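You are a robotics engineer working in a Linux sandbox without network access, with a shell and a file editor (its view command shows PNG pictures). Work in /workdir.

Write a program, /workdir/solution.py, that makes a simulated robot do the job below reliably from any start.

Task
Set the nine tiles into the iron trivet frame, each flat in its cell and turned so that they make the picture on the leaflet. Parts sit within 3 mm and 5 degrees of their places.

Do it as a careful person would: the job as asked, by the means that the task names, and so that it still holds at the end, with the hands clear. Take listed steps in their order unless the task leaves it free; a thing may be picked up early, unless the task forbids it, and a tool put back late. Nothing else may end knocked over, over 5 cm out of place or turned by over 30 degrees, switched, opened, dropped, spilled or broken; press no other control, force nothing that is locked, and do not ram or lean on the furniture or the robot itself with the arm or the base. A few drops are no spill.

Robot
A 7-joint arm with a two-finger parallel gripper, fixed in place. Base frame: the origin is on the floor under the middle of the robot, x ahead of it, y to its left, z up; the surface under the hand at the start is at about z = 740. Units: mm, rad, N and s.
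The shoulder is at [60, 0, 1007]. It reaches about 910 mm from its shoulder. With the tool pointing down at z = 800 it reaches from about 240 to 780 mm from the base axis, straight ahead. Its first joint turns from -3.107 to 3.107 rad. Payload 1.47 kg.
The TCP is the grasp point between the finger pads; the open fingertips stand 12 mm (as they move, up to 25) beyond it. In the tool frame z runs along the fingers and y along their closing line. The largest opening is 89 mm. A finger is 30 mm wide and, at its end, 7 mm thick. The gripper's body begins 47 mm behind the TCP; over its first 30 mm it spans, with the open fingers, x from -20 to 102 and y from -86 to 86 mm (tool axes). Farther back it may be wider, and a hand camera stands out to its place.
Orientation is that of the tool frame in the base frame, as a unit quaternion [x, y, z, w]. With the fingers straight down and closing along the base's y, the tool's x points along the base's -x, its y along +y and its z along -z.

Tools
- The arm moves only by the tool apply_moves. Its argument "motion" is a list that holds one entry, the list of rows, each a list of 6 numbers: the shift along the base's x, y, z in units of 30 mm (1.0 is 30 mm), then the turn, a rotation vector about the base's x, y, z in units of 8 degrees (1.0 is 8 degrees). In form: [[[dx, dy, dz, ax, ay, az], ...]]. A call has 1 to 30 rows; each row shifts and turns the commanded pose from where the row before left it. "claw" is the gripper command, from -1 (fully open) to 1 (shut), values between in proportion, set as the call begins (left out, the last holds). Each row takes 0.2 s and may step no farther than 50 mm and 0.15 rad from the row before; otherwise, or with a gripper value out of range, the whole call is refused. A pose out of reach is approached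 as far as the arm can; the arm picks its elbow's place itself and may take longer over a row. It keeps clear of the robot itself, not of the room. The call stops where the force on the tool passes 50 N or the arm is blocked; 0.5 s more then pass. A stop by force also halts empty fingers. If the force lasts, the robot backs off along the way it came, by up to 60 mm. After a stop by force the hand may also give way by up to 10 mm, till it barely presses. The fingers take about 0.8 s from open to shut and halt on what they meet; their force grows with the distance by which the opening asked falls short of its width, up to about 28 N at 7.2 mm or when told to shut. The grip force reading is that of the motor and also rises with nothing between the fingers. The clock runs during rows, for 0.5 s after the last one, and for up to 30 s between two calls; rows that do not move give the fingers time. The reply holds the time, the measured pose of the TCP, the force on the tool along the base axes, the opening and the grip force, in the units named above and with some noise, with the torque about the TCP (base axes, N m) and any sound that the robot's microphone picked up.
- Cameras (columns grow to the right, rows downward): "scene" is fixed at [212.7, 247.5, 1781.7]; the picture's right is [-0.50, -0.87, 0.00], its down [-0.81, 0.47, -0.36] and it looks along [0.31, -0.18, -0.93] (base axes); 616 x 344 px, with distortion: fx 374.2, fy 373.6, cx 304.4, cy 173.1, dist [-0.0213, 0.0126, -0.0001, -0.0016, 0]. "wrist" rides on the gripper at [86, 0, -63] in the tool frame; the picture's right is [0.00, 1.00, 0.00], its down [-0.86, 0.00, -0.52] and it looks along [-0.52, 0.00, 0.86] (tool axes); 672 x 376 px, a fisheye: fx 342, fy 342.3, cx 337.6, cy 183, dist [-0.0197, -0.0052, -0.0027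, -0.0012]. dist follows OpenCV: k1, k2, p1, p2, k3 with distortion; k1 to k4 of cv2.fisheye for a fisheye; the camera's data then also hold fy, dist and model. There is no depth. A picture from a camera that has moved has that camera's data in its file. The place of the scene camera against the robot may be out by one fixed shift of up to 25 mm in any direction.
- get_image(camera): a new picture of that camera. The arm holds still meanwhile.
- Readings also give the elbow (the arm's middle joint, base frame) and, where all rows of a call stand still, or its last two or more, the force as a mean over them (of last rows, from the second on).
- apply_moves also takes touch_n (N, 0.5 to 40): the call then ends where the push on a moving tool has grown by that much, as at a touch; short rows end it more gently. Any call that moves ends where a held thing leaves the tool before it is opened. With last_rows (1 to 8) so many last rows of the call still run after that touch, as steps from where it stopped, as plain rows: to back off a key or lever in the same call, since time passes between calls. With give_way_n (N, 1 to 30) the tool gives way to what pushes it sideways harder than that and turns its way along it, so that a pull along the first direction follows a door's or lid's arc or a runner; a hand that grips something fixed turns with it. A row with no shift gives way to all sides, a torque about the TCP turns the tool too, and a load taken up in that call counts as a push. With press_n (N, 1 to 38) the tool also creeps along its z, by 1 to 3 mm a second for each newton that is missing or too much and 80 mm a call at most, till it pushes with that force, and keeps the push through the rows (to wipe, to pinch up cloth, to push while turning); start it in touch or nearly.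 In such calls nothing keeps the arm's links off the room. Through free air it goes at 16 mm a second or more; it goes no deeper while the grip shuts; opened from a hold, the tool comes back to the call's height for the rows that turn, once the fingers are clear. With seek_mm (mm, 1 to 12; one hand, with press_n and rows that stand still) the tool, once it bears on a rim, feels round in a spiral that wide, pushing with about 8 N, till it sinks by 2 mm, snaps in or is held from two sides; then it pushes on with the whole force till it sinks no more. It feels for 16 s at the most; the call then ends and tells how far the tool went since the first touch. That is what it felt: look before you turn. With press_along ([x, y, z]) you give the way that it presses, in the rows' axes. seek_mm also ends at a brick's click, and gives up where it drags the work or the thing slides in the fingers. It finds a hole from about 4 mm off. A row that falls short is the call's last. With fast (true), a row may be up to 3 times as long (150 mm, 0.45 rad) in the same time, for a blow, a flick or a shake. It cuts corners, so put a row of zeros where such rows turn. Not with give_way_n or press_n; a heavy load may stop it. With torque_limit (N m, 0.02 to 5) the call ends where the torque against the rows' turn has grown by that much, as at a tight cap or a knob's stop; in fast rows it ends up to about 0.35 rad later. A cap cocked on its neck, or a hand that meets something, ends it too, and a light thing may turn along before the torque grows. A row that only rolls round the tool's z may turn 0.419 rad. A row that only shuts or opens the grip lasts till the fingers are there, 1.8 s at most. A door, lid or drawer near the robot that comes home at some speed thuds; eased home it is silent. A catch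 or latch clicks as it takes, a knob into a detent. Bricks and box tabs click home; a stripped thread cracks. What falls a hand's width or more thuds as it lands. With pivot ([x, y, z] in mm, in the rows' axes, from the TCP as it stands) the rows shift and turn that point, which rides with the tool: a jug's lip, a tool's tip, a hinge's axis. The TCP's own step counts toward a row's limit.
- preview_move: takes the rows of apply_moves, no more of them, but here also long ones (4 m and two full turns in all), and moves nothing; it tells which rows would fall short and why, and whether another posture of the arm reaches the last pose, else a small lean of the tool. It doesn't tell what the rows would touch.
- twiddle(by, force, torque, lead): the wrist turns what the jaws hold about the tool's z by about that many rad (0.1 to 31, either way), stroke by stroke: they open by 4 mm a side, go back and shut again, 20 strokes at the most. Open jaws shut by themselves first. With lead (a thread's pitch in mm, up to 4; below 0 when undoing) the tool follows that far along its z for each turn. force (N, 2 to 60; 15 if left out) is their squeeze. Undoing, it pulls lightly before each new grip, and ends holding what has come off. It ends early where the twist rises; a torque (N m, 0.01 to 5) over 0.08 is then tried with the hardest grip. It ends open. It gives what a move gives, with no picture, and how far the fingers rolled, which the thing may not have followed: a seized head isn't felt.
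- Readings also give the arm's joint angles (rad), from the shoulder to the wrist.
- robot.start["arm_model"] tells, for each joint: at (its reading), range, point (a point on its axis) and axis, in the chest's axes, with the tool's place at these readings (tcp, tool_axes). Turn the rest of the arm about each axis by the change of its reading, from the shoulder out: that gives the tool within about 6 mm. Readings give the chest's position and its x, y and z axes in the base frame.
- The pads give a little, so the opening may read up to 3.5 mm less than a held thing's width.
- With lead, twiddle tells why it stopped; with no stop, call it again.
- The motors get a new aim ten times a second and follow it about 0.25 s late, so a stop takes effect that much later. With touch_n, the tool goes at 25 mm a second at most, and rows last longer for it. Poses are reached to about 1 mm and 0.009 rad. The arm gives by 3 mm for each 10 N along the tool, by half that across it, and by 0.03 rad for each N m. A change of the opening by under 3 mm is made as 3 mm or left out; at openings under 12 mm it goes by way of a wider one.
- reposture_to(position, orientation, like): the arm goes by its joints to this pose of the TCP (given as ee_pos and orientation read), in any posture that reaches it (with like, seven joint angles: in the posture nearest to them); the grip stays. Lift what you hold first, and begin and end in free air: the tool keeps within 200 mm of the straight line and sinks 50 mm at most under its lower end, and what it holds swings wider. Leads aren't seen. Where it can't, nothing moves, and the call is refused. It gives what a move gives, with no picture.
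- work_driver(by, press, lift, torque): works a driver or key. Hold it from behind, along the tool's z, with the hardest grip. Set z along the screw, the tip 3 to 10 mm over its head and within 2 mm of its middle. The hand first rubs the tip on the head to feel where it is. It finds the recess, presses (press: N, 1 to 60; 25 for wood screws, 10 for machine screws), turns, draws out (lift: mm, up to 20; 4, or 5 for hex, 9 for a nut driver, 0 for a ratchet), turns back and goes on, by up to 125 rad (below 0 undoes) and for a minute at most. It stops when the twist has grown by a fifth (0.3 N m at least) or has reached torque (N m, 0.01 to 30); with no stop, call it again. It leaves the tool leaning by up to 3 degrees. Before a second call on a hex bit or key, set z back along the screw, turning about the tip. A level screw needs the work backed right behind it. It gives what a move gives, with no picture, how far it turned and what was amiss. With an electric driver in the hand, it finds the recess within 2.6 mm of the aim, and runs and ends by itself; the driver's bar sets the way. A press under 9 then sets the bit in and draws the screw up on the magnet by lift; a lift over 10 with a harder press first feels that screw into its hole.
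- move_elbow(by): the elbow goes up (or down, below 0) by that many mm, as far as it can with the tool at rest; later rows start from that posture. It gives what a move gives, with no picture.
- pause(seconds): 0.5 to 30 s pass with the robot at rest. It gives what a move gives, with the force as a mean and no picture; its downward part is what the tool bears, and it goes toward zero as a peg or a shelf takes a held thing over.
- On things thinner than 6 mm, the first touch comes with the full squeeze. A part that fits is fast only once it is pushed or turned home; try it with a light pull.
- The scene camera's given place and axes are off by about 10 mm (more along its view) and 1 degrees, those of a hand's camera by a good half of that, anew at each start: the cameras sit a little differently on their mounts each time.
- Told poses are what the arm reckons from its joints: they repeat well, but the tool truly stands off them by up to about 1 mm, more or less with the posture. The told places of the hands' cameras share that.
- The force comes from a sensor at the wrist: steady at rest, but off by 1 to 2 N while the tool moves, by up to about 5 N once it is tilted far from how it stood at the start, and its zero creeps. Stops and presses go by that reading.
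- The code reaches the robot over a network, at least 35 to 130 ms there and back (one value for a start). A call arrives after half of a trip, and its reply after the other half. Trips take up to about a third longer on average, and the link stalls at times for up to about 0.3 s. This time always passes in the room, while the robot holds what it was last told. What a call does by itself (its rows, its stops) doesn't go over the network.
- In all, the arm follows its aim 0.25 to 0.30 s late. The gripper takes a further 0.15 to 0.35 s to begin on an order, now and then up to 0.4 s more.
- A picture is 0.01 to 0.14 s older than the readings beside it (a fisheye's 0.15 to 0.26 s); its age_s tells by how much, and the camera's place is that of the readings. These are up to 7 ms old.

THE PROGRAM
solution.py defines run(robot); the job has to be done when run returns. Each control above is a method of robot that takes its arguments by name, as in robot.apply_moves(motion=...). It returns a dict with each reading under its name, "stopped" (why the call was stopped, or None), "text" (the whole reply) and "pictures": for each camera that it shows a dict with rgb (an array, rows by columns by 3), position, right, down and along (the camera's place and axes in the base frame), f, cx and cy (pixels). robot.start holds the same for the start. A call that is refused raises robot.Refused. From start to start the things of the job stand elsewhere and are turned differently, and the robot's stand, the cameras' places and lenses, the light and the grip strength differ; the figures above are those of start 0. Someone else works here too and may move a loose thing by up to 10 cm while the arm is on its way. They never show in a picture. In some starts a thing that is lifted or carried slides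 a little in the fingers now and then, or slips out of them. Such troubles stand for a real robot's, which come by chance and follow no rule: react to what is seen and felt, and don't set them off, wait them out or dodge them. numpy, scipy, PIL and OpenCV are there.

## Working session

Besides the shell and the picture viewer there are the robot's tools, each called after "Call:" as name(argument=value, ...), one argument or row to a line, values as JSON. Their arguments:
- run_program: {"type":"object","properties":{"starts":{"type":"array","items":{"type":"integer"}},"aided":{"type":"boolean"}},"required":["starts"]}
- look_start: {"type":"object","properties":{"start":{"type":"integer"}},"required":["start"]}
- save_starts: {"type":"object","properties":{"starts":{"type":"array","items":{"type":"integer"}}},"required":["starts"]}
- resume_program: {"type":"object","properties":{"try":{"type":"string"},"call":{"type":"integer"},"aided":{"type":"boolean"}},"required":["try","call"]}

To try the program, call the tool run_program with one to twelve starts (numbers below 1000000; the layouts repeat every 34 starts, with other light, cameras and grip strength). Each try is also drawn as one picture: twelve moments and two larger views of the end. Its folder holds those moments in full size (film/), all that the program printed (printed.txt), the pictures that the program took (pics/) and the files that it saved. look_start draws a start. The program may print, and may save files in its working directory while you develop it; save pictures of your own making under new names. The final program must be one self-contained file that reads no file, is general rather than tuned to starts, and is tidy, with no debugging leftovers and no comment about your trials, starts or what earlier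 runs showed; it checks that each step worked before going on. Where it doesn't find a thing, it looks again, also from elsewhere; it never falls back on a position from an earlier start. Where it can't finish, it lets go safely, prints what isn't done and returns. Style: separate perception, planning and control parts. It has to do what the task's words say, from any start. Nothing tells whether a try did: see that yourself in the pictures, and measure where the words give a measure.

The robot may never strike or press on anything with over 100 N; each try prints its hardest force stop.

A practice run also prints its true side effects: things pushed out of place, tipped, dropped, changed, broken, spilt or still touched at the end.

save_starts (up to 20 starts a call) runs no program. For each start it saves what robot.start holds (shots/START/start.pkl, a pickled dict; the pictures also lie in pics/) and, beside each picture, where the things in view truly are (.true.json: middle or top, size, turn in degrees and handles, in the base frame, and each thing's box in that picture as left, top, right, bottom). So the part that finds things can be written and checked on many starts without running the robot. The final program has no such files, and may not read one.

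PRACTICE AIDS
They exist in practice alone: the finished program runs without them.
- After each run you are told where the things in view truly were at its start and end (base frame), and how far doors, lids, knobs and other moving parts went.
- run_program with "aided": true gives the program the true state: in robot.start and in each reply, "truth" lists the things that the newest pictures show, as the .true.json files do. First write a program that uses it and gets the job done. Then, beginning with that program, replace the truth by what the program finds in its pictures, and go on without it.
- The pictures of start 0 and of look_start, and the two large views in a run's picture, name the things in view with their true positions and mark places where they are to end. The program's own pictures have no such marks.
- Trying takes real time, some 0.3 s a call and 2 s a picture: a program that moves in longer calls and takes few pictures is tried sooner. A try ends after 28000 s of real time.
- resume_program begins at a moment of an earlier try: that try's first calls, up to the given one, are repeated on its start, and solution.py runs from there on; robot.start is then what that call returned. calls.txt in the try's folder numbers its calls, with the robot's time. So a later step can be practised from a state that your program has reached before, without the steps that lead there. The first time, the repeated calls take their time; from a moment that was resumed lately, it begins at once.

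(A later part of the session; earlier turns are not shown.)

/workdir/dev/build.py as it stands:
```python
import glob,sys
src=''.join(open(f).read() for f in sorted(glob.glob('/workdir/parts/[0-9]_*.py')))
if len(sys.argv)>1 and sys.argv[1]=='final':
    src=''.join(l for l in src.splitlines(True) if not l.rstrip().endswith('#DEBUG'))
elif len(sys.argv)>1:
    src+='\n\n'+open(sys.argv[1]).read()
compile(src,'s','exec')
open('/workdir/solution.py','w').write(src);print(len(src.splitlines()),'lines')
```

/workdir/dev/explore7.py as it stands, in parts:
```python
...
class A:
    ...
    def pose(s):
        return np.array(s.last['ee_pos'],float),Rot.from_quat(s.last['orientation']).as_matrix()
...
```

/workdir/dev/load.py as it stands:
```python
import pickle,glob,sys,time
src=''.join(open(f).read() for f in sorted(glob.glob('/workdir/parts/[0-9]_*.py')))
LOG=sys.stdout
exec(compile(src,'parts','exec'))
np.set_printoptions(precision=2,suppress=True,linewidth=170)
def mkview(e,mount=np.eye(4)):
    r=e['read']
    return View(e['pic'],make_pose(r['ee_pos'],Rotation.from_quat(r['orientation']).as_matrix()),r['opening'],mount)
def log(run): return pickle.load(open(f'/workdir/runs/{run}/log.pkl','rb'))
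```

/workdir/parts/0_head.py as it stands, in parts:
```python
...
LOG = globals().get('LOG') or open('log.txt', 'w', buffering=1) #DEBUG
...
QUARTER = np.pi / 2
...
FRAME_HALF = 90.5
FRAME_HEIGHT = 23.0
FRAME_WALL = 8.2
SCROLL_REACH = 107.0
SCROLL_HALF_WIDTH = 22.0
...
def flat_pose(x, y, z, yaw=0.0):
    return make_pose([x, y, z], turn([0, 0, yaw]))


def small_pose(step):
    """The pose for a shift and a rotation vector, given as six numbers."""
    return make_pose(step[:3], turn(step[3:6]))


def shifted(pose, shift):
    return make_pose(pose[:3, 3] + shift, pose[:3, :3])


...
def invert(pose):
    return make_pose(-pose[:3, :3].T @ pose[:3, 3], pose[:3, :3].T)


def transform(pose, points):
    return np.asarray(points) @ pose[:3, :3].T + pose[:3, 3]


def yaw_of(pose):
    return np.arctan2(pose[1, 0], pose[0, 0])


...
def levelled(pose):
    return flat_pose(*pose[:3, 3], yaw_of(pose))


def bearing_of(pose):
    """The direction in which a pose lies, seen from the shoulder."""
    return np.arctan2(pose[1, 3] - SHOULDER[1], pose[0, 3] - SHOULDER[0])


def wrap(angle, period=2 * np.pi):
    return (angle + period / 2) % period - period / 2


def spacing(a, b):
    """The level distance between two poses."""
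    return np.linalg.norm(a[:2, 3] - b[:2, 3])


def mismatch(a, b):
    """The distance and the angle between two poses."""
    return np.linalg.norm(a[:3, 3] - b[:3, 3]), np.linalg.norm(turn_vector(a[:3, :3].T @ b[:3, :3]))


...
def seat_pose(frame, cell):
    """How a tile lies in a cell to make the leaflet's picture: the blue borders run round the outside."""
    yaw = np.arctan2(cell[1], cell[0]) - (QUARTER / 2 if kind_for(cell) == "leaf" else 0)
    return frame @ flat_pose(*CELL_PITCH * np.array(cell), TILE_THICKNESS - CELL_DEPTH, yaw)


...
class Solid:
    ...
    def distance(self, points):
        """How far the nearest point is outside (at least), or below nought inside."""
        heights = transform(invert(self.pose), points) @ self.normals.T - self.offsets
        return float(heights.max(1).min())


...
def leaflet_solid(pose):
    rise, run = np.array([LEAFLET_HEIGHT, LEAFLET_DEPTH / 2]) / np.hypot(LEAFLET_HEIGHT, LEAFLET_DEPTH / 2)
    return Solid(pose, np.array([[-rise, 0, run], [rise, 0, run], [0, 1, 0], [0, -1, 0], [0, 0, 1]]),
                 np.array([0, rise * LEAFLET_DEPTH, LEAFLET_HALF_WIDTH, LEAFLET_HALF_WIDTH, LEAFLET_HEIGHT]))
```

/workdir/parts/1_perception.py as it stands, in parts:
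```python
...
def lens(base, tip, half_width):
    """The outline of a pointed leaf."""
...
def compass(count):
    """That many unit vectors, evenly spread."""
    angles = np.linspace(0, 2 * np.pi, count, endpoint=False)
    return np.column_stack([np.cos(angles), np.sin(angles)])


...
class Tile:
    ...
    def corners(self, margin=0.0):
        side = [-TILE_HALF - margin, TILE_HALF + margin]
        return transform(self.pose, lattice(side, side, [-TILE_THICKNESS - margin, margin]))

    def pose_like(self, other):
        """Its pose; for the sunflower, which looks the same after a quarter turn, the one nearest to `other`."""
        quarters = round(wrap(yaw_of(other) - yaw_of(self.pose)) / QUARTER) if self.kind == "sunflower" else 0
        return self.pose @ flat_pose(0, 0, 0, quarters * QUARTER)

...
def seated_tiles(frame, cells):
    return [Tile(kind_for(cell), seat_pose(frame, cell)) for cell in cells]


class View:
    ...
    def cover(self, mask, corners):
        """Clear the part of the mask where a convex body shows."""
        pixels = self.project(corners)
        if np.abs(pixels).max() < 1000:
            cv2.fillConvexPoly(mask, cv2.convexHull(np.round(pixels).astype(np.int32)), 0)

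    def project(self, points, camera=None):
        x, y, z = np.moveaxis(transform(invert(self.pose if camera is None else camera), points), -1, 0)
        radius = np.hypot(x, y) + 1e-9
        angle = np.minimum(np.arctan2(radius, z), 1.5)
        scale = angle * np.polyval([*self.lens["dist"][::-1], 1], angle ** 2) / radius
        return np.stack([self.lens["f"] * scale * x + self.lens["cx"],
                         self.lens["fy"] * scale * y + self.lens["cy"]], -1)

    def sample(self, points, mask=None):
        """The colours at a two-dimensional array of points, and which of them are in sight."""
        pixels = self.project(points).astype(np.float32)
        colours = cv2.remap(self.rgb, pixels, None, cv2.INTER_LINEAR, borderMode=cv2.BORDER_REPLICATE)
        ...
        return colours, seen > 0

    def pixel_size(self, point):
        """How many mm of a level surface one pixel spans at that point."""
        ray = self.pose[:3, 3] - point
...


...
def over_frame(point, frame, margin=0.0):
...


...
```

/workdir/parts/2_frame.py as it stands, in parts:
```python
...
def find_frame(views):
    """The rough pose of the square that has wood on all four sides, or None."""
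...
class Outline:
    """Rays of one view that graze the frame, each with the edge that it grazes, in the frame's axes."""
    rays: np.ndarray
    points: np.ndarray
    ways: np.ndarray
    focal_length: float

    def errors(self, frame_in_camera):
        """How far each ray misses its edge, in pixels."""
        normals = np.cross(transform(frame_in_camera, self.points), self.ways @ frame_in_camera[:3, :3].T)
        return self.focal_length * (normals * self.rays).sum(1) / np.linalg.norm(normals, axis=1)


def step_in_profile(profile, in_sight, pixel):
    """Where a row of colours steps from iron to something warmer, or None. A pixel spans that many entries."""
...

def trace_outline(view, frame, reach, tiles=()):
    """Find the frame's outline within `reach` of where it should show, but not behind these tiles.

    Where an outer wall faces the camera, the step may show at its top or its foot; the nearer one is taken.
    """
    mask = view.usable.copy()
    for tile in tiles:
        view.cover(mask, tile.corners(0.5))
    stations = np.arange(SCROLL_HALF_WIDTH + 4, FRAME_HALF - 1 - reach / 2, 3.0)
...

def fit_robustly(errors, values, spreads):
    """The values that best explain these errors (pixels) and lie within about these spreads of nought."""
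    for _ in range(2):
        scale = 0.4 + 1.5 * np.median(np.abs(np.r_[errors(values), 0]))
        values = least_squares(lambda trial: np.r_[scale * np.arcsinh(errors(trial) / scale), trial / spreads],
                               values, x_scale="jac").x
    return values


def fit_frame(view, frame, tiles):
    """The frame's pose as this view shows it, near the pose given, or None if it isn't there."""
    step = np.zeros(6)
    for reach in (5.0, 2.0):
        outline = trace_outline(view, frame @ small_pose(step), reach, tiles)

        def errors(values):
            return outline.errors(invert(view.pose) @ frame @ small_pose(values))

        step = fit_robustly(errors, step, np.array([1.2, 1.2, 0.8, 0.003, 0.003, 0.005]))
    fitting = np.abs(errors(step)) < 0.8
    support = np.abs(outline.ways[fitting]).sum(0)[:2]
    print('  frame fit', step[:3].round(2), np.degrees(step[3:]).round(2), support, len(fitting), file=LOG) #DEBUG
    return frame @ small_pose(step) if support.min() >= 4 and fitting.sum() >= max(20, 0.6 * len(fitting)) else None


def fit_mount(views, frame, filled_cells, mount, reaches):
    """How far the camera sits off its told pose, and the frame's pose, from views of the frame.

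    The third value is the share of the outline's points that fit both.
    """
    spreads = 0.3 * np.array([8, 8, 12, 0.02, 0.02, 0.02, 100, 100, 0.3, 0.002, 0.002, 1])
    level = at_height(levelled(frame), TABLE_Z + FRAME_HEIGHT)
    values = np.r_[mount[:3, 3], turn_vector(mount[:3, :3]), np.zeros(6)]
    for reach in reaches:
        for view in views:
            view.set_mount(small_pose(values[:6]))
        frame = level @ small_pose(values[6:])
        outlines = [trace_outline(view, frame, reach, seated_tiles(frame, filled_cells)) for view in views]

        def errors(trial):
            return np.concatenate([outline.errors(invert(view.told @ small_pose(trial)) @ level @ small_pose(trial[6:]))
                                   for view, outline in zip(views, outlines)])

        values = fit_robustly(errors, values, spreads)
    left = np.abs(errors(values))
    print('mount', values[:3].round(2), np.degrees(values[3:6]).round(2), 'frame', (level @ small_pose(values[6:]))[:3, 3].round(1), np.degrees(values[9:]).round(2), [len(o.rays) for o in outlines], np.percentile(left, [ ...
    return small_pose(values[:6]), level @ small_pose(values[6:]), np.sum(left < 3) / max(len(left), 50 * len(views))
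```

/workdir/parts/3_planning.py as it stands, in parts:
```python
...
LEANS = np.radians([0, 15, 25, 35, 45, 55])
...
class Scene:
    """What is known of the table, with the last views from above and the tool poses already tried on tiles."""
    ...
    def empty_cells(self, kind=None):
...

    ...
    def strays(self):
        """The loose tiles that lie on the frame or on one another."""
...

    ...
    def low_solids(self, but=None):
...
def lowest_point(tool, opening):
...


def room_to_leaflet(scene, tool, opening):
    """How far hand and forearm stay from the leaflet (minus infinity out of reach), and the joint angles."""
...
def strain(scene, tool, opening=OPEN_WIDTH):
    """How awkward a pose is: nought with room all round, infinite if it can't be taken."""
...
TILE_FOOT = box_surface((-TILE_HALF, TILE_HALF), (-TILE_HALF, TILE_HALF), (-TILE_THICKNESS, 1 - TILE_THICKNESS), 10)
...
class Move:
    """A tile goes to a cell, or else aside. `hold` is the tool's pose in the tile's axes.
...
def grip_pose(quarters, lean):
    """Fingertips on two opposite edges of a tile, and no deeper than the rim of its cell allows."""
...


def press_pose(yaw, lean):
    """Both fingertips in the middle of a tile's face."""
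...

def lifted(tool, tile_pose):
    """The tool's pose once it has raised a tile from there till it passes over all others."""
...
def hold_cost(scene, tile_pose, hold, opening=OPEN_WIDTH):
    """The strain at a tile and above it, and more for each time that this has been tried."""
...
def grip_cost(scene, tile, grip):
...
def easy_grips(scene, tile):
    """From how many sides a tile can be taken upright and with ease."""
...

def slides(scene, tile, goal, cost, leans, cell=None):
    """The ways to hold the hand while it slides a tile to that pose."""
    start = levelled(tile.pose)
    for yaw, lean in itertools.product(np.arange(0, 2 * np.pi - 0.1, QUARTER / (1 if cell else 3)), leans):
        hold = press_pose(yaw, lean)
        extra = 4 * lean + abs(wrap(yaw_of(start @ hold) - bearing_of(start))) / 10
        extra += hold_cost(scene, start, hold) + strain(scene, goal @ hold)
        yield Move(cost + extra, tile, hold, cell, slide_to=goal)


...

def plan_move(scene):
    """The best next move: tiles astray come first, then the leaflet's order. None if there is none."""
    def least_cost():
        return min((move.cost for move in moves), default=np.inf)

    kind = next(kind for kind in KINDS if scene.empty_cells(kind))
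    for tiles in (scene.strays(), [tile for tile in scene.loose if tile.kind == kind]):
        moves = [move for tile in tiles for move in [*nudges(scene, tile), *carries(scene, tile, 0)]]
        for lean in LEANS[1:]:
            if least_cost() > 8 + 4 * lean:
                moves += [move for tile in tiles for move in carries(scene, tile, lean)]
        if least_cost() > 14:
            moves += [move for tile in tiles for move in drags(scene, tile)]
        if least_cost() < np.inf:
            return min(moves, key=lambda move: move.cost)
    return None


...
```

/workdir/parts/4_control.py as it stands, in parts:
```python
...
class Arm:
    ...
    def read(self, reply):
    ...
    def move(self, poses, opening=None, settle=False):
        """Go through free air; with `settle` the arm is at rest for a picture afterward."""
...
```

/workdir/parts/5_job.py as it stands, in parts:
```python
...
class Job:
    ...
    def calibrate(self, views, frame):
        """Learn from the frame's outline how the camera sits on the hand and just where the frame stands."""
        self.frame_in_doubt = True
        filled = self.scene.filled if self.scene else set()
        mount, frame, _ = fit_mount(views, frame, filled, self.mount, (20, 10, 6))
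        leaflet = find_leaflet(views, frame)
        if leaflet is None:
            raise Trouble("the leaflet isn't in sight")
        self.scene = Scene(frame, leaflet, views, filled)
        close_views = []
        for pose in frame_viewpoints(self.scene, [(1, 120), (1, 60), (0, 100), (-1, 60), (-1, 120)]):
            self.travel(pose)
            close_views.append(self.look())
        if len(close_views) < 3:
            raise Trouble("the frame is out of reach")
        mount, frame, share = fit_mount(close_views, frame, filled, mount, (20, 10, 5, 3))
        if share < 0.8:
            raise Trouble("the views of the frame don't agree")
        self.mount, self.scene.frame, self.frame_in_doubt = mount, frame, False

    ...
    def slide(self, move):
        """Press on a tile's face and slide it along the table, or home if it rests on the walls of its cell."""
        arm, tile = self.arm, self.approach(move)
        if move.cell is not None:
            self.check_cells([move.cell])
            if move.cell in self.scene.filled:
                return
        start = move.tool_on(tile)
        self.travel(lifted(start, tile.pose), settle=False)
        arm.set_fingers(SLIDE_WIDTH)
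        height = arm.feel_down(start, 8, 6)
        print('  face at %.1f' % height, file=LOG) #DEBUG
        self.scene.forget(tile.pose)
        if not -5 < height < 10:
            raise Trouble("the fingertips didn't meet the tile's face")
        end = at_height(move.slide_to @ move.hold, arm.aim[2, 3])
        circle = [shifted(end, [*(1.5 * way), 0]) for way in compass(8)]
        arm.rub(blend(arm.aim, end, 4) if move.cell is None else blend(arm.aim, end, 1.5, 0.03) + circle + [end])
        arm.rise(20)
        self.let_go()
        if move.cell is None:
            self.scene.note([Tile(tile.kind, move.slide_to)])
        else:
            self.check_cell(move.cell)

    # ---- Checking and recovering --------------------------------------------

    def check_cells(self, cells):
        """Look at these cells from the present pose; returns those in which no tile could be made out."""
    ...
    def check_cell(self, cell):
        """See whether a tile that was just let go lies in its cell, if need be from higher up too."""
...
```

```bash
cd /workdir && grep -A2 -E "picture (30|33|36)$" runs/009_start6/log.txt | cut -c1-150; cat > dev/t17.py <<'E'
exec(open('/workdir/dev/load.py').read())
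ims=[]
for run,i,fr in (('009_start3',39,flat_pose(654.6,-1.5,763,np.radians(-.44))),('009_start6',33,flat_pose(654,-50.1,763,np.radians(.64))),('009_start6',36,flat_pose(654,-50.1,763,np.radians(.64))),('009_start6',30,flat_pose(654,-50.1,763,np.radians(.64)))):
    e=log(run)[i]; v=mkview(e,e['mount'])
    o=trace_outline(v,fr,5.0,[])
    im=cv2.resize(np.clip(255*(v.rgb/255)**.6,0,255).astype(np.uint8),None,fx=1.2,fy=1.2,interpolation=cv2.INTER_CUBIC)
    px=v.project(transform(v.pose,o.rays*100))
    for p,q in zip(px,o.points): cv2.circle(im,tuple(((p+.5)*1.2).astype(int)),1,(255,0,0) if q[2]<0 else (0,255,0),-1)
    ims.append(im[...,::-1])
cv2.imwrite('dev/a.png',np.vstack([np.hstack(ims[:2]),np.hstack(ims[2:])]))
E
python dev/t17.py
```

```text
  picture 30
  held 0.97 [2.2 1.1 1.2] 0.2 0.1 tilt [ 0.1  -0.07  0.23]
  frame fit [0.91 1.41 0.2 ] [-0.08  0.05  0.48] [34. 56.] 98
--
  picture 33
  held 0.97 [-1.5  2.1  1.4] 0.4 0.4 tilt [0.37 0.03 0.45]
  frame fit [ 0.55 -0.28  0.2 ] [-0.02 -0.01  0.07] [14. 15.] 29
--
  picture 36
  held 0.96 [-0.9 -1.3  1. ] 0.7 0.5 tilt [0.29 0.36 0.7 ]
  frame fit [ 3.42 -0.6  -0.3 ] [-0.01  0.04  0.01] [34. 14.] 53
```

View /workdir/dev/a.png

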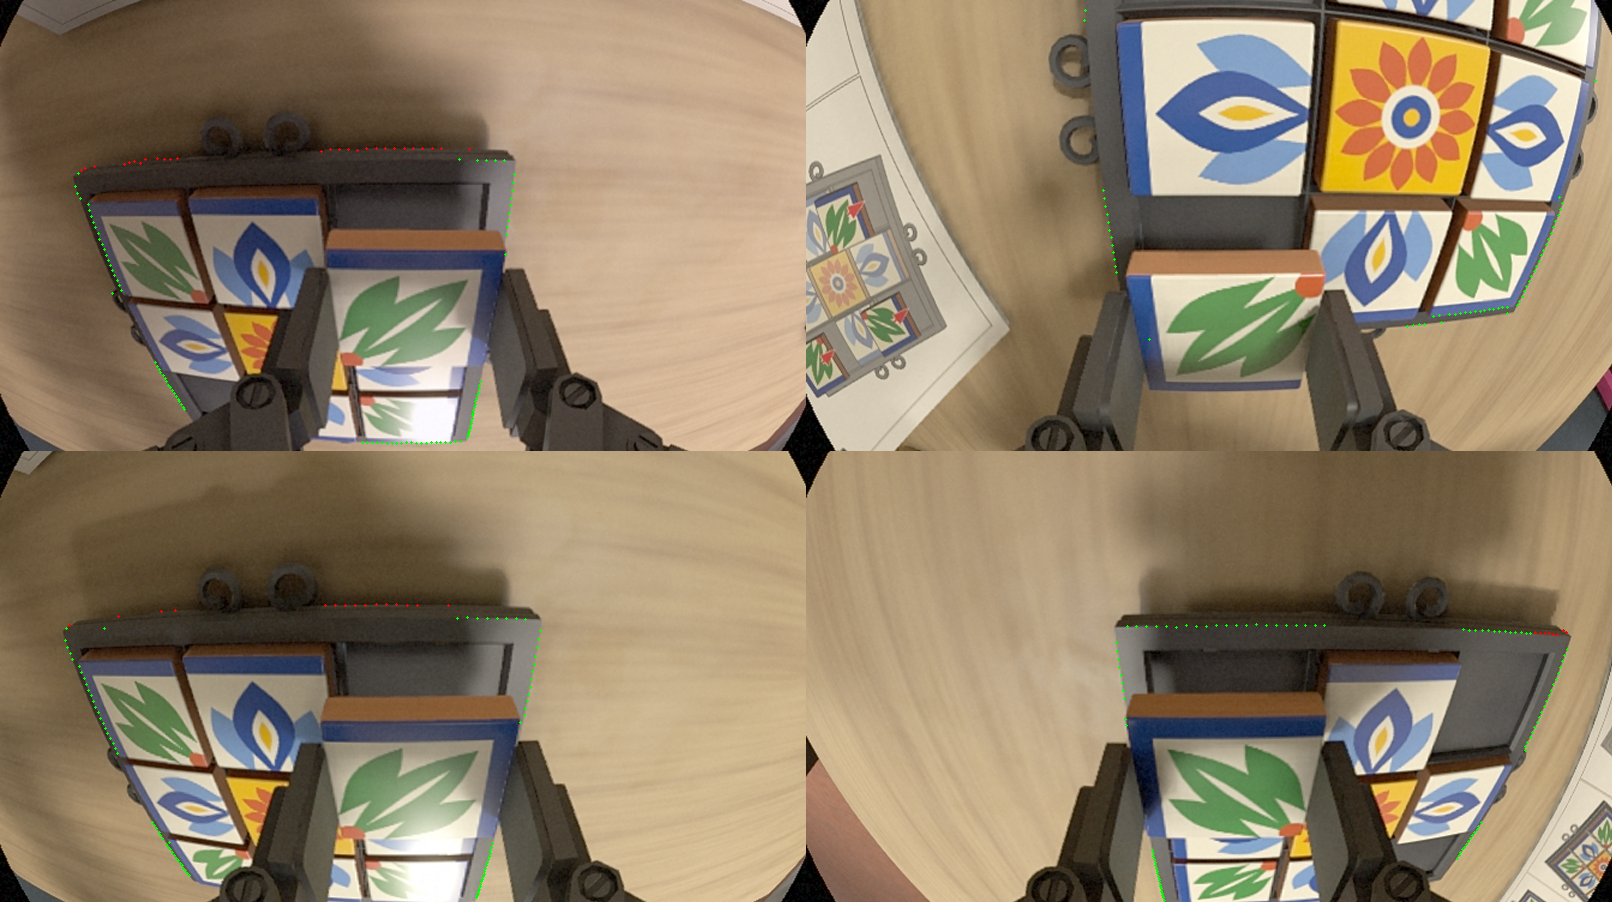

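```bash
cd /workdir && python - <<'E'
def sub(path, old, new, count=1):
    s=open(path).read()
    assert old in s, (path, old)
    open(path,'w').write(s.replace(old,new,count))
F='parts/2_frame.py'
s=open(F).read()
a=s.index('def trace_outline'); b=s.index('def fit_robustly')
s=s[:a]+'''def trace_outline(view, frame, reach, tiles):
    """Find the frame's outline within `reach` of where it should show, but not behind these tiles.

    A side whose wall faces the camera is left out, as its top and its foot can't be told apart.
    """
    mask = view.usable.copy()
    for tile in tiles:
        view.cover(mask, tile.corners(0.5))
    stations = np.arange(SCROLL_HALF_WIDTH + 4, FRAME_HALF - 1 - reach / 2, 3.0)
    stations = np.r_[-stations, stations]
    step, sought, marks, points, ways = 0.2, 0, [], [], []
    across = FRAME_HALF + np.arange(-reach - 2, reach + 2, step)
    grid = np.stack(np.broadcast_arrays(across, np.add.outer(stations, [-1, 0, 1]).reshape(-1, 1), 0), -1)
    for side in (flat_pose(0, 0, 0, quarters * QUARTER) for quarters in range(4)):
        eye = transform(invert(frame @ side), view.pose[:3, 3])
        if eye[0] - FRAME_HALF > 0.08 * eye[2]:
            continue
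        colours, seen = view.sample(transform(frame @ side, grid), mask)
        profiles = colours.reshape(len(stations), 3, -1, 3).mean(1)
        for station, profile, in_sight in zip(stations, profiles, seen.reshape(len(stations), 3, -1).all(1)):
            point = transform(side, [FRAME_HALF, station, 0])
            index = step_in_profile(profile, in_sight, view.pixel_size(transform(frame, point)) / step)
            sought += in_sight.all()
            if index is not None:
                marks.append(transform(side, [across[0] + index * step, station, 0]))
                points.append(point)
                ways.append(side[:3, 1])
    rays = transform(invert(view.pose) @ frame, np.reshape(marks, (-1, 3)))
    return Outline(rays / np.linalg.norm(rays, axis=1, keepdims=True), np.reshape(points, (-1, 3)),
                   np.reshape(ways, (-1, 3)), view.lens["f"], sought)


'''+s[b:]
a=s.index('def fit_frame'); b=s.index('def fit_mount')
s=s[:a]+'''def fit_frame(view, frame, tiles):
    """The frame's pose as this view shows it, close to the pose given, or None if it shows elsewhere."""
    def errors(values):
        return outline.errors(invert(view.pose) @ frame @ small_pose(values))

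    outline = trace_outline(view, frame, 3.0, tiles)
    step = fit_robustly(errors, np.zeros(6), np.array([0.6, 0.6, 0.4, 0.002, 0.002, 0.003]))
    fitting = np.sum(np.abs(errors(step)) < 0.8)
    print('  frame fit', step[:3].round(2), np.degrees(step[3:]).round(2), np.abs(outline.ways).sum(0)[:2], fitting, 'of', outline.sought, file=LOG) #DEBUG
    return frame @ small_pose(step) if fitting >= 0.5 * outline.sought - 5 and np.abs(step[:3]).max() < 2.5 else None


'''+s[b:]
s=s.replace('''    """Rays of one view that graze the frame, each with the edge that it grazes, in the frame's axes."""''','''    """Rays of one view that graze the frame, each with the edge that it grazes, out of so many sought."""''')
s=s.replace("    focal_length: float\n","    focal_length: float\n    sought: int\n")
s=s.replace("[len(o.rays) for o in outlines]","[(len(o.rays), int(o.sought)) for o in outlines]")
s=s.replace('''    return small_pose(values[:6]), level @ small_pose(values[6:]), np.sum(left < 3) / max(len(left), 50 * len(views))''','''    sought = max(sum(outline.sought for outline in outlines), 100)
    return small_pose(values[:6]), level @ small_pose(values[6:]), np.sum(left < 2) / sought''')
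open(F,'w').write(s)
sub('parts/0_head.py',"FRAME_WALL = 8.2\n","")
J='parts/5_job.py'
sub(J,"        self.scene = Scene(frame, leaflet, views, filled)\n","        self.scene = Scene(frame, leaflet, views, filled, tried=self.scene.tried if self.scene else [])\n")
sub(J,"        if share < 0.8:","        if share < 0.6:")
sub(J,'''        else:
            self.check_cell(move.cell)

    # ---- Check''','''        else:
            self.check_cell(move.cell)
            self.frame_in_doubt = move.cell not in self.scene.filled

    # ---- Check''')
E
cat > dev/t15.py <<'E'
exec(open('/workdir/dev/load.py').read())
for run in ['008_start0']+[f'009_start{s}' for s in range(1,7)]:
    L=log(run); print('==',run)
    V=[mkview(e) for e in L[:6]]
    fr=find_frame(V); m,fr,_=fit_mount(V,fr,set(),np.eye(4),(20,10,6))
    n=next(i for i,e in enumerate(L) if not np.allclose(e['mount'],np.eye(4)))
    C=[mkview(e) for e in L[6:n]]
    m,fr,sh=fit_mount(C,fr,set(),m,(20,10,5,3)); print(sh,'diff',mismatch(m,L[n]['mount']))
    filled=set()
    if run!='009_start2':
        for i,e in enumerate(L[n:60]):
            v=mkview(e,m)
            if over_frame(v.tool[:3,3],fr) and v.tool[2,3]<830 and abs(v.opening-50)<3:
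                cell=tuple(np.round(transform(invert(fr),v.tool[:3,3])[:2]/55).astype(int).tolist())
                print(i+n,cell,transform(invert(fr),v.pose[:3,3]).round(0),end='')
                r=fit_frame(v,fr,seated_tiles(fr,filled)+[Tile('leaf',v.tool@invert(grip_pose(0,0)))])
                if r is None: print('NONE')
                filled.add(cell)
E
python dev/t15.py 2>&1 | grep -v ^peak | cut -c1-170
```

```text
== 008_start0
mount [ 1.83  3.98 10.47] [-0.03 -0.01  0.1 ] frame [553.4   2.6 763. ] [-0.    0.01 -0.24] [(89, 89), (69, 65), (168, 168), (168, 168), (93, 93), (77, 72)] [0.22 0.91]
mount [0.63 3.92 8.49] [0.3  0.21 0.12] frame [556.   1. 763.] [ 0.01 -0.01  0.  ] [(126, 126), (78, 76), (125, 124), (78, 76), (124, 123)] [0.1  0.25]
1.0114285714285713 diff (np.float64(0.0004902471775316688), np.float64(2.032739894194383e-06))
13 (0, 0) [ 78.  -0. 109.]  frame fit [ 0.09 -0.25  0.05] [-0.01  0.    0.01] [83. 12.] 94 of 92
16 (1, 0) [134.   0. 109.]  frame fit [-0.   -0.31  0.07] [-0.01 -0.   -0.  ] [44.  0.] 43 of 42
19 (0, 1) [  1. 134. 109.]  frame fit [ 0.09 -0.    0.03] [ 0.   -0.   -0.02] [ 0. 44.] 42 of 42
22 (0, -1) [   0. -132.  109.]  frame fit [-0.06  0.   -0.05] [ 0.01  0.   -0.02] [ 0. 43.] 41 of 42
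25 (-1, 0) [ 25.  -0. 109.]  frame fit [-0.11 -0.36 -0.09] [-0.01  0.02 -0.01] [50. 17.] 66 of 59
28 (-1, -1) [ -55. -132.  109.]  frame fit [-0.49 -0.   -0.02] [0.02 0.02 0.02] [ 0. 54.] 53 of 51
31 (-1, 1) [-54. -22. 109.]  frame fit [-0.11  0.13 -0.15] [-0.    0.02  0.02] [21. 27.] 48 of 44
34 (1, -1) [  55. -134.  109.]  frame fit [-0.37  0.    0.3 ] [-0.02  0.03  0.01] [ 0. 44.] 44 of 29
37 (1, 1) [133.  57. 109.]  frame fit [-0.   -0.14  0.14] [-0.01 -0.01  0.01] [31.  0.] 30 of 30
== 009_start1
mount [5.39 4.05 9.32] [-0.12  0.38  0.2 ] frame [ 554.2 -100.   763. ] [-0.    0.   -0.12] [(106, 105), (50, 46), (76, 76), (168, 168), (101, 97), (38, 36)] [0.22 2.08]
mount [5.88 3.65 8.81] [-0.08  0.55  0.12] frame [ 554.4 -100.9  763. ] [0.02 0.   0.14] [(125, 125), (78, 77), (115, 115), (80, 76), (123, 123)] [0.14 0.35]
1.0096899224806202 diff (np.float64(0.0016716389459688551), np.float64(9.655060927869973e-06))
12 (0, 0) [ 78.  -7. 109.]  frame fit [ 0.28  0.01 -0.11] [0.   0.03 0.08] [77. 13.] 89 of 88
15 (-1, 0) [ 23.  -7. 108.]  frame fit [ 0.2   0.25 -0.06] [-0.01  0.01  0.01] [48. 15.] 63 of 63
18 (0, 1) [  5. 133. 109.]  frame fit [-0.1  -0.    0.18] [-0.01  0.01  0.06] [ 0. 43.] 42 of 45
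25 (0, -1) [  -7. -135.  108.]  frame fit [-0.34 -0.   -0.08] [0.03 0.02 0.03] [ 0. 46.] 43 of 45
28 (1, 0) [132.  -6. 109.]  frame fit [ 0.07 -0.55  0.23] [-0.03 -0.    0.01] [45.  4.] 48 of 45
31 (1, 1) [133.  48. 110.]  frame fit [ 0.   -0.43  0.37] [-0.04  0.04  0.08] [63.  0.] 58 of 63
34 (-1, -1) [ -61. -135.  109.]  frame fit [-0.03  0.   -0.05] [0.02 0.01 0.04] [ 0. 49.] 48 of 41
37 (1, -1) [  49. -134.  109.]  frame fit [-0.11 -0.    0.53] [0.02 0.04 0.08] [ 0. 55.] 54 of 42
40 (-1, 1) [-51. 133. 109.]  frame fit [-0.13 -0.    0.15] [ 0.01 -0.01 -0.  ] [ 0. 30.] 30 of 30
== 009_start2
mount [ 0.5   4.46 -8.38] [-0.13  0.05  0.42] frame [553.4 -99.  763. ] [-0.    0.01 -1.05] [(90, 90), (41, 38), (88, 78), (167, 165), (82, 78), (19, 16)] [0.26 1.93]
mount [-0.89  4.63 -8.51] [-0.01  0.37  0.26] frame [554.3 -99.2 763. ] [-0.01 -0.    0.27] [(132, 123), (97, 81), (109, 101), (86, 76), (127, 126)] [0.13 0.4 ]
1.086785009861933 diff (np.float64(0.002579313186377756), np.float64(9.284865662105966e-06))
== 009_start3
mount [-0.67  4.5  -7.21] [ 0.23 -0.14 -0.37] frame [653.2  -1.5 763. ] [0.   0.01 0.  ] [(84, 84), (73, 74), (168, 168), (168, 168), (84, 84), (74, 71)] [0.16 2.68]
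mount [-2.35  3.99 -7.88] [ 0.32 -0.22 -0.04] frame [654.6  -1.5 763. ] [-0.02 -0.01 -0.4 ] [(127, 126), (89, 77), (112, 103), (109, 90), (144, 128)] [0.12 0.3 ]
1.1087786259541985 diff (np.float64(0.0010203478297157414), np.float64(5.7724612797237855e-06))
12 (0, 0) [ 87.   2. 123.]  frame fit [-0.01  0.09  0.17] [ 0.01  0.02 -0.01] [72. 31.] 103 of 90
18 (0, 1) [ -3. 140. 123.]  frame fit [-0.25 -0.2   0.2 ] [-0.03 -0.01 -0.  ] [20. 41.] 60 of 62
21 (-1, 0) [ 32.   1. 123.]  frame fit [ 0.09 -0.52  0.22] [-0.04  0.02 -0.02] [50. 17.] 66 of 70
24 (0, -1) [ 86. -54. 123.]  frame fit [ 0.35 -0.16 -0.11] [-0.07  0.04 -0.04] [62. 51.] 112 of 112
30 (1, 0) [142.   0. 123.]  frame fit [-0.04  0.05  0.05] [-0.01  0.01 -0.02] [41. 18.] 57 of 60
33 (-1, -1) [ -53. -142.  123.]  frame fit [ 0.35 -0.01  0.08] [ 0.01 -0.01 -0.03] [21. 65.] 86 of 84
36 (1, 1) [ 53. 140. 123.]  frame fit [-0.01  0.16 -0.16] [ 0.01  0.01 -0.  ] [21. 49.] 68 of 68
39 (1, -1) [142. -54. 123.]  frame fit [ 0.04  0.37 -0.07] [0.01 0.04 0.  ] [59.  2.] 60 of 44
46 (-1, 1) [-58. 141. 123.]  frame fit [-0.16 -0.08  0.21] [-0.01  0.   -0.03] [ 2. 43.] 44 of 28
== 009_start4
mount [ 4.48 -4.71  2.57] [-0.06 -0.16  0.09] frame [703.3  -2.1 763. ] [-0.    0.01 -0.05] [(84, 84), (79, 78), (168, 168), (126, 126), (84, 84), (84, 84)] [0.21 2.54]
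mount [ 1.17 -7.83  1.25] [-0.07  0.08  0.  ] frame [705.7  -1.5 763. ] [-0.   -0.02  0.1 ] [(147, 133), (114, 95), (148, 143), (111, 111), (168, 150)] [0.18 0.47]
1.0854430379746836 diff (np.float64(0.18784833398783246), np.float64(0.0006555267872276167))
13 (0, 0) [  1.  92. 109.]  frame fit [-0.02  0.46  0.02] [-0.07  0.01 -0.01] [47. 79.] 123 of 120
16 (-1, 0) [ 37.  -2. 109.]  frame fit [-0.15  0.06 -0.14] [-0.05 -0.04 -0.07] [48. 20.] 68 of 75
19 (0, 1) [  0. 146. 110.]  frame fit [-0.07  0.    0.19] [-0.01  0.   -0.01] [ 0. 58.] 56 of 50
22 (1, 0) [147.  -3. 110.]  frame fit [-0.   -0.22  0.16] [-0.01 -0.06 -0.06] [49.  0.] 49 of 51
26 (0, -1) [  -1. -149.  110.]  frame fit [-0.29  0.   -0.09] [ 0.    0.01 -0.03] [ 0. 55.] 55 of 46
29 (1, -1) [ 56.  36. 109.]  frame fit [-0.17  0.11 -0.57] [ 0.01 -0.04 -0.04] [18. 32.] 50 of 50
32 (-1, -1) [ -56. -149.  110.]  frame fit [-0.29  0.    0.13] [ 0.   -0.   -0.04] [ 0. 43.] 43 of 36
35 (-1, 1) [-57. -38. 110.]  frame fit [-0.37  0.17  0.2 ] [ 0.01 -0.   -0.02] [21. 33.] 54 of 48
48 (1, 1) [146.  52. 109.]  frame fit [0.   0.15 0.04] [ 0.    0.01 -0.02] [21.  0.] 20 of 25
== 009_start5
mount [ 0.07 12.66  1.75] [-0.44 -0.4   0.21] frame [549.4   3.5 763.1] [-0.    0.01 -0.35] [(77, 77), (0, 0), (122, 122), (168, 168), (80, 80), (1, 1)] [0.65 1.99]
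mount [-1.06  4.09 -3.09] [-0.48  0.08  0.07] frame [556.3   0.8 763. ] [-0.   -0.02  0.35] [(126, 126), (86, 77), (113, 107), (81, 76), (126, 125)] [0.13 0.28]
1.0410958904109588 diff (np.float64(0.0017871122017181704), np.float64(6.194240488939566e-06))
12 (0, 0) [  1.  84. 120.]  frame fit [-0.25 -0.19  0.18] [-0.03  0.    0.01] [20. 78.] 98 of 89
15 (-1, 0) [ 31.   2. 119.]  frame fit [-0.16  0.26  0.02] [-0.01 -0.   -0.02] [52. 18.] 69 of 69
18 (0, -1) [   1. -138.  119.]  frame fit [-0.52 -0.13  0.08] [-0.02  0.02 -0.05] [20. 40.] 58 of 62
21 (0, 1) [  0. 140. 120.]  frame fit [ 0.18 -0.04  0.36] [ 0.02 -0.02 -0.01] [19. 40.] 58 of 59
24 (1, 0) [141.   2. 119.]  frame fit [ 0.   -0.3   0.15] [-0.02 -0.01 -0.05] [39. 18.] 56 of 60
27 (1, 1) [ 54. 141. 119.]  frame fit [ 0.48 -0.24 -0.03] [-0.04 -0.05 -0.02] [20. 60.] 72 of 76
30 (-1, -1) [-54.  31. 118.]  frame fit [-0.62  0.19  0.35] [-0.02 -0.02  0.03] [21. 37.] 57 of 46
33 (1, -1) [140. -52. 119.]  frame fit [-0.1  -0.37 -0.12] [-0.03  0.   -0.01] [46.  2.] 47 of 45
39 (-1, 1) [-55. 140. 119.]  frame fit [0.24 0.07 0.54] [-0.01 -0.06  0.  ] [ 1. 61.] 62 of 31
== 009_start6
mount [-0.82 -0.71  3.04] [-0.34 -0.56  0.49] frame [652.8 -51.2 763. ] [ 0.    0.   -0.03] [(84, 84), (84, 84), (168, 168), (168, 168), (83, 84), (74, 73)] [0.11 0.28]
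mount [-3.27 -2.26  2.8 ] [-0.52 -0.3  -0.07] frame [654.  -50.1 763. ] [-0.02  0.02  0.65] [(126, 126), (89, 77), (118, 118), (94, 81), (130, 126)] [0.13 0.39]
1.053030303030303 diff (np.float64(0.010143353685338306), np.float64(3.519832322076203e-05))
12 (0, 0) [ 85.   4. 112.]  frame fit [ 0.12 -0.23  0.05] [-0.01  0.08 -0.  ] [82. 24.] 104 of 95
15 (0, -1) [   2. -141.  110.]  frame fit [-0.48  0.    0.22] [ 0.    0.02 -0.02] [ 0. 49.] 48 of 48
18 (0, 1) [ -4. 143. 111.]  frame fit [ 0.45 -0.   -0.23] [-0.04 -0.02 -0.04] [ 0. 50.] 50 of 48
21 (-1, 0) [ 30.   5. 111.]  frame fit [ 0.    0.13 -0.08] [-0.01  0.04 -0.01] [53. 18.] 71 of 65
24 (1, 0) [141.   5. 110.]  frame fit [-0.   -0.56  0.  ] [-0.03  0.03 -0.04] [47.  0.] 47 of 43
27 (-1, -1) [ -53. -140.  111.]  frame fit [-0.39 -0.    0.3 ] [ 0.02 -0.01  0.01] [ 0. 65.] 64 of 60
30 (-1, 1) [-61. 144. 111.]  frame fit [0.8  0.01 0.08] [-0.03 -0.03  0.36] [ 0. 57.] 56 of 49
33 (1, 1) [ 56. -31. 110.]  frame fit [ 0.57 -0.12  0.02] [-0.01 -0.02  0.02] [17. 11.] 28 of 8
36 (1, -1) [140. -50. 111.]  frame fit [-0.   -0.52 -0.08] [-0.02  0.02 -0.  ] [34.  0.] 33 of 31
```

```bash
cd /workdir && cat > dev/t18.py <<'E'
exec(open('/workdir/dev/load.py').read())
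for f,l,p in [((705,0),(905,75,-14),(878,195)),((555,100),(743,74,-11),(814,320))]:
    sc=Scene(flat_pose(*f,763),flat_pose(l[0],l[1],740,np.radians(l[2])),[],{(0,0)})
    P=flat_pose(*p,751)
    for lean in np.radians([25,35,45,55,62]):
        row=[]
        for yaw in np.radians(np.arange(-45,76,15)):
            t=P@press_pose(yaw,lean); r,j=room_to_leaflet(sc,t,60); r2,j2=room_to_leaflet(sc,lifted(t,P),60)
            row.append('%4.0f/%4.0f'%(r,r2)+(' %.2f'%j[3] if j is not None else '     '))
        print(np.degrees(lean).round(),row, lowest_point(t,20).round(1))
E
python dev/t18.py
```

```text
25.0 ['-inf/-inf     ', '-inf/-inf     ', '-inf/-inf     ', '-inf/-inf     ', '-inf/-inf     ', '-inf/-inf     ', '-inf/-inf     ', '-inf/-inf     ', '-inf/-inf     '] 751.0
35.0 ['-inf/-inf     ', '-inf/-inf     ', '-inf/-inf     ', '  30/  45 0.69', '  15/  30 0.76', '   6/  21 0.64', '-inf/-inf     ', '-inf/-inf     ', '-inf/-inf     '] 751.0
45.0 ['-inf/-inf     ', '-inf/-inf     ', '  45/  61 0.81', '  38/  54 0.96', '  31/  47 1.05', '  24/  39 0.94', '  17/  32 0.75', '-inf/-inf     ', '-inf/-inf     '] 751.0
55.0 ['-inf/-inf     ', '-inf/  58     ', '  51/  66 0.92', '-inf/  59     ', '  36/  51 1.15', '-inf/  46     ', '  28/  43 0.89', '-inf/-inf     ', '-inf/-inf     '] 751.0
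62.0 ['-inf/-inf     ', '  46/  61 0.67', '-inf/-inf     ', '-inf/-inf     ', '  39/  55 1.18', '-inf/-inf     ', '-inf/-inf     ', '-inf/  21     ', '-inf/-inf     '] 751.0
25.0 ['-inf/-inf     ', '-inf/-inf     ', '-inf/-inf     ', '-inf/-inf     ', '-inf/-inf     ', '-inf/-inf     ', '-inf/-inf     ', '-inf/-inf     ', '-inf/-inf     '] 751.0
35.0 ['-inf/-inf     ', '-inf/-inf     ', ' -21/  -6 0.61', ' -31/ -25 0.90', ' -28/ -20 1.01', ' -30/ -21 1.02', ' -41/ -29 0.91', ' -42/ -34 0.65', '-inf/-inf     '] 751.0
45.0 ['-inf/-inf     ', '-inf/-inf     ', '   1/   2 0.89', ' -17/  -1 1.07', ' -25/ -18 1.16', ' -30/ -18 1.17', ' -40/ -28 1.07', ' -47/ -39 0.91', '-inf/-inf     '] 751.0
55.0 ['-inf/-inf     ', '-inf/   5     ', '   3/   6 0.99', '-inf/-inf     ', '-inf/-inf     ', '-inf/-inf     ', '-inf/-inf     ', ' -53/ -41 1.01', '-inf/ -50     '] 751.0
62.0 ['-inf/-inf     ', '-inf/   9     ', '-inf/-inf     ', '-inf/-inf     ', '-inf/-inf     ', '-inf/-inf     ', '-inf/-inf     ', '-inf/-inf     ', ' -64/ -54 0.62'] 751.0
```

```bash
cd /workdir && python - <<'E'
F='parts/3_planning.py'
s=open(F).read()
a=s.index('def slides('); b=s.index('def plan_move')
s=s[:a]+'''def slides(scene, tile, goals, leans, cell=None):
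    """The ways to slide a tile to one of these poses, each given with its cost, by the handiest holds."""
    start, holds = levelled(tile.pose), []
    for spin, lean in itertools.product(np.radians(np.arange(-150, 151, 30)), leans):
        hold = press_pose(bearing_of(start) + spin - yaw_of(start), lean)
        holds.append((hold_cost(scene, start, hold) + 4 * lean + abs(spin) / 10, hold))
    for (effort, hold), (cost, goal) in itertools.product(sorted(holds, key=lambda entry: entry[0])[:4], goals):
        yield Move(cost + effort + strain(scene, goal @ hold), tile, hold, cell, slide_to=goal)


def nudges(scene, tile):
    """The ways to slide home a tile that lies nearly as it should in a cell."""
    for cell in scene.empty_cells(tile.kind):
        seat = Tile(tile.kind, levelled(seat_pose(scene.frame, cell))).pose_like(tile.pose)
        off, turned = spacing(tile.pose, seat), abs(wrap(yaw_of(tile.pose) - yaw_of(seat)))
        if off < 30 and turned < 0.7:
            yield from slides(scene, tile, [(off / 2 + 25 * turned - 4, seat)], LEANS[:1], cell)


def drags(scene, tile):
    """The ways to slide a tile that is hard to take along the table, to where it is easier or at least nearer."""
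    solids = scene.low_solids(tile) + [leaflet_solid(scene.leaflet)]

    def room(pose):
        return min(solid.distance(transform(pose, TILE_FOOT)) for solid in solids)

    if tile in scene.strays() or easy_grips(scene, tile):
        return
    least, goals = min(room(tile.pose), 5) - 0.5, []
    for way in compass(12):
        path = (shifted(tile.pose, [*(distance * way), 0]) for distance in range(5, 151, 5))
        for goal in list(itertools.takewhile(lambda pose: room(pose) > least, path))[4::5]:
            moved = Tile(tile.kind, goal)
            after = replace(scene, loose=[moved if other is tile else other for other in scene.loose])
            cost = min(10 + (goal[0, 3] - tile.pose[0, 3]) / 20,
                       *(grip_cost(after, moved, grip_pose(quarters, 0)) for quarters in range(4)))
            goals.append((12 + cost + spacing(goal, tile.pose) / 50, goal))
    yield from slides(scene, tile, goals, LEANS[:5])


'''+s[b:]
open(F,'w').write(s)
E
python dev/t16.py 0 24 | grep -v "\['cell"; python dev/t16.py 1 150 | grep -v "\['cell"; python dev/build.py
```

```text
3 (555, 0) [ 681. -217.] d 8 leaflet [-35. -92.] ['aside(lean 35,c 14,True)'] 0.7s
8 (705, 0) [ 834. -166.] d 9 leaflet [ -10. -251.] ['aside(lean 45,c 19,True)'] 1.3s
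13 (655, 0) [826. 135.] d 12 leaflet [ 18. 250.] ['drag(100,lean 45,c 26,True)', 'cell(lean 0,c 1,True)'] 1.6s
14 (705, 0) [878. 195.] d 22 leaflet [-55. 110.] ['drag(150,lean 45,c 18,True)', 'cell(lean 0,c 1,True)'] 1.5s
21 (555, 0) [ 713. -381.] d 18 leaflet [  -3. -256.] ['drag(100,lean 45,c 22,True)', 'cell(lean 0,c 1,True)'] 1.7s
22 (555, 100) [814. 320.] d 9 leaflet [ 23. 255.] ['NONE'] 1.7s
23 (705, -100) [ 825. -188.] d 2 leaflet [ -52. -122.] ['aside(lean 35,c 10,True)'] 0.1s
7 (655, 0) [ 759. -201.] d 24 leaflet [-61. -84.] ['aside(lean 45,c 13,True)'] 0.2s
8 (705, 0) [ 842. -165.] d 6 leaflet [  -3. -248.] ['aside(lean 45,c 22,True)'] 1.4s
14 (705, 0) [ 773. -127.] d 2 leaflet [ -79. -228.] ['aside(lean 35,c 12,True)'] 0.2s
19 (655, 0) [ 780. -307.] d 11 leaflet [ -44. -191.] ['aside(lean 45,c 14,True)'] 0.2s
20 (705, 0) [ 800. -151.] d 24 leaflet [ -47. -244.] ['aside(lean 35,c 12,True)'] 0.2s
22 (555, 100) [756. 335.] d 26 leaflet [-37. 258.] ['aside(lean 45,c 15,True)'] 1.8s
23 (705, -100) [ 810. -237.] d 21 leaflet [ -74. -168.] ['aside(lean 25,c 10,True)'] 0.1s
31 (655, 0) [ 776. -128.] d 13 leaflet [-41. -11.] ['aside(lean 35,c 11,True)'] 0.1s
35 (705, -100) [768. 168.] d 27 leaflet [-59. 239.] ['aside(lean 35,c 11,True)'] 0.2s
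37 (655, 0) [814. 144.] d 14 leaflet [  6. 259.] ['aside(lean 55,c 19,True)'] 1.5s
43 (655, 0) [ 784. -375.] d 28 leaflet [ -42. -259.] ['drag(100,lean 35,c 18,True)', 'cell(lean 0,c 2,True)'] 2.1s
46 (555, 100) [722. 150.] d 0 leaflet [-35.  71.] ['drag(75,lean 0,c 18,True)', 'cell(lean 0,c 1,True)'] 0.5s
49 (655, 0) [ 776. -111.] d 5 leaflet [-41.   6.] ['drag(75,lean 35,c 18,True)', 'cell(lean 0,c 3,True)'] 0.6s
50 (705, 0) [881. 169.] d 14 leaflet [-46.  85.] ['drag(150,lean 45,c 19,True)', 'cell(lean 0,c 1,True)'] 1.4s
52 (555, 100) [743. 329.] d 28 leaflet [-48. 250.] ['drag(50,lean 35,c 16,True)', 'cell(lean 0,c 1,True)'] 2.0s
53 (705, -100) [ 837. -273.] d 20 leaflet [ -52. -208.] ['aside(lean 45,c 12,True)'] 0.2s
55 (655, 0) [793. 143.] d 23 leaflet [-15. 258.] ['drag(50,lean 45,c 17,True)', 'cell(lean 0,c 3,True)'] 1.5s
61 (655, 0) [ 786. -343.] d 13 leaflet [ -39. -227.] ['aside(lean 45,c 12,True)'] 0.2s
65 (705, -100) [797. 175.] d 14 leaflet [-30. 242.] ['aside(lean 45,c 12,True)'] 0.2s
68 (705, 0) [ 802. -134.] d 16 leaflet [ -50. -228.] ['aside(lean 35,c 12,True)'] 0.3s
71 (705, -100) [ 843. -295.] d 23 leaflet [ -50. -230.] ['drag(150,lean 45,c 19,True)', 'cell(lean 0,c 1,True)'] 2.0s
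72 (555, -100) [ 678. -259.] d 7 leaflet [ -42. -131.] ['aside(lean 55,c 16,True)'] 0.7s
74 (705, 0) [861.  48.] d 8 leaflet [-36. -37.] ['aside(lean 35,c 14,True)'] 0.2s
77 (705, -100) [ 824. -260.] d 26 leaflet [ -63. -193.] ['aside(lean 45,c 12,True)'] 0.2s
80 (705, 0) [875. 212.] d 27 leaflet [-62. 126.] ['aside(lean 45,c 11,True)'] 0.2s
85 (655, 0) [ 777. -291.] d 15 leaflet [ -46. -175.] ['aside(lean 45,c 13,True)'] 0.2s
91 (655, 0) [865. 150.] d 20 leaflet [ 57. 263.] ['aside(lean 55,c 23,True)'] 2.0s
92 (705, 0) [851.  74.] d 20 leaflet [-52. -14.] ['aside(lean 35,c 12,True)'] 0.2s
93 (555, 0) [756. 125.] d 5 leaflet [ 40. 250.] ['aside(lean 55,c 26,True)'] 1.4s
95 (705, -100) [803. 196.] d 19 leaflet [-21. 261.] ['aside(lean 35,c 13,True)'] 0.2s
96 (555, -100) [ 789. -377.] d 13 leaflet [  59. -257.] ['NONE'] 2.0s
98 (705, 0) [882. 180.] d 21 leaflet [-48.  96.] ['aside(lean 45,c 11,True)'] 0.2s
100 (555, 100) [709. 118.] d 7 leaflet [-42.  37.] ['aside(lean 55,c 20,True)'] 0.3s
101 (705, -100) [806. 145.] d 0 leaflet [-24. 211.] ['aside(lean 45,c 17,True)'] 0.9s
104 (705, 0) [853.  20.] d 2 leaflet [-37. -66.] ['aside(lean 45,c 21,True)'] 0.6s
107 (705, -100) [ 839. -184.] d 6 leaflet [ -38. -120.] ['aside(lean 45,c 15,True)'] 0.6s
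109 (655, 0) [ 777. -146.] d 8 leaflet [-41. -30.] ['aside(lean 45,c 15,True)'] 0.8s
110 (705, 0) [ 822. -109.] d 1 leaflet [ -36. -199.] ['drag(75,lean 45,c 18,True)', 'cell(lean 0,c 1,True)'] 0.7s
114 (555, -100) [ 677. -153.] d 4 leaflet [-36. -26.] ['aside(lean 35,c 16,True)'] 0.2s
118 (555, 100) [685.   2.] d 13 leaflet [-43. -81.] ['aside(lean 55,c 12,True)'] 0.1s
119 (705, -100) [ 808. -214.] d 1 leaflet [ -73. -145.] ['aside(lean 45,c 12,True)'] 0.2s
120 (555, -100) [ 516. -230.] d 1 leaflet [-202.  -90.] ['drag(25,lean 0,c 12,True)', 'cell(lean 0,c 1,True)'] 0.7s
121 (655, 0) [ 775. -334.] d 19 leaflet [ -50. -217.] ['aside(lean 35,c 12,True)'] 0.2s
125 (705, -100) [830. 204.] d 28 leaflet [  7. 266.] ['aside(lean 55,c 20,True)'] 1.9s
131 (705, -100) [836. 178.] d 4 leaflet [ 10. 239.] ['NONE'] 1.6s
132 (555, -100) [ 671. -250.] d 18 leaflet [ -49. -122.] ['aside(lean 35,c 13,True)'] 0.1s
141 (555, 0) [674.  98.] d 4 leaflet [-42. 223.] ['drag(50,lean 0,c 16,True)', 'cell(lean 0,c 3,True)'] 0.4s
144 (555, -100) [ 721. -364.] d 5 leaflet [  -7. -240.] ['drag(100,lean 45,c 21,True)', 'cell(lean 0,c 1,True)'] 1.6s
149 (705, -100) [586. -51.] d 2 leaflet [-270.   47.] ['drag(25,lean 0,c 12,True)', 'cell(lean 0,c 3,True)'] 0.5s
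1522 lines
```

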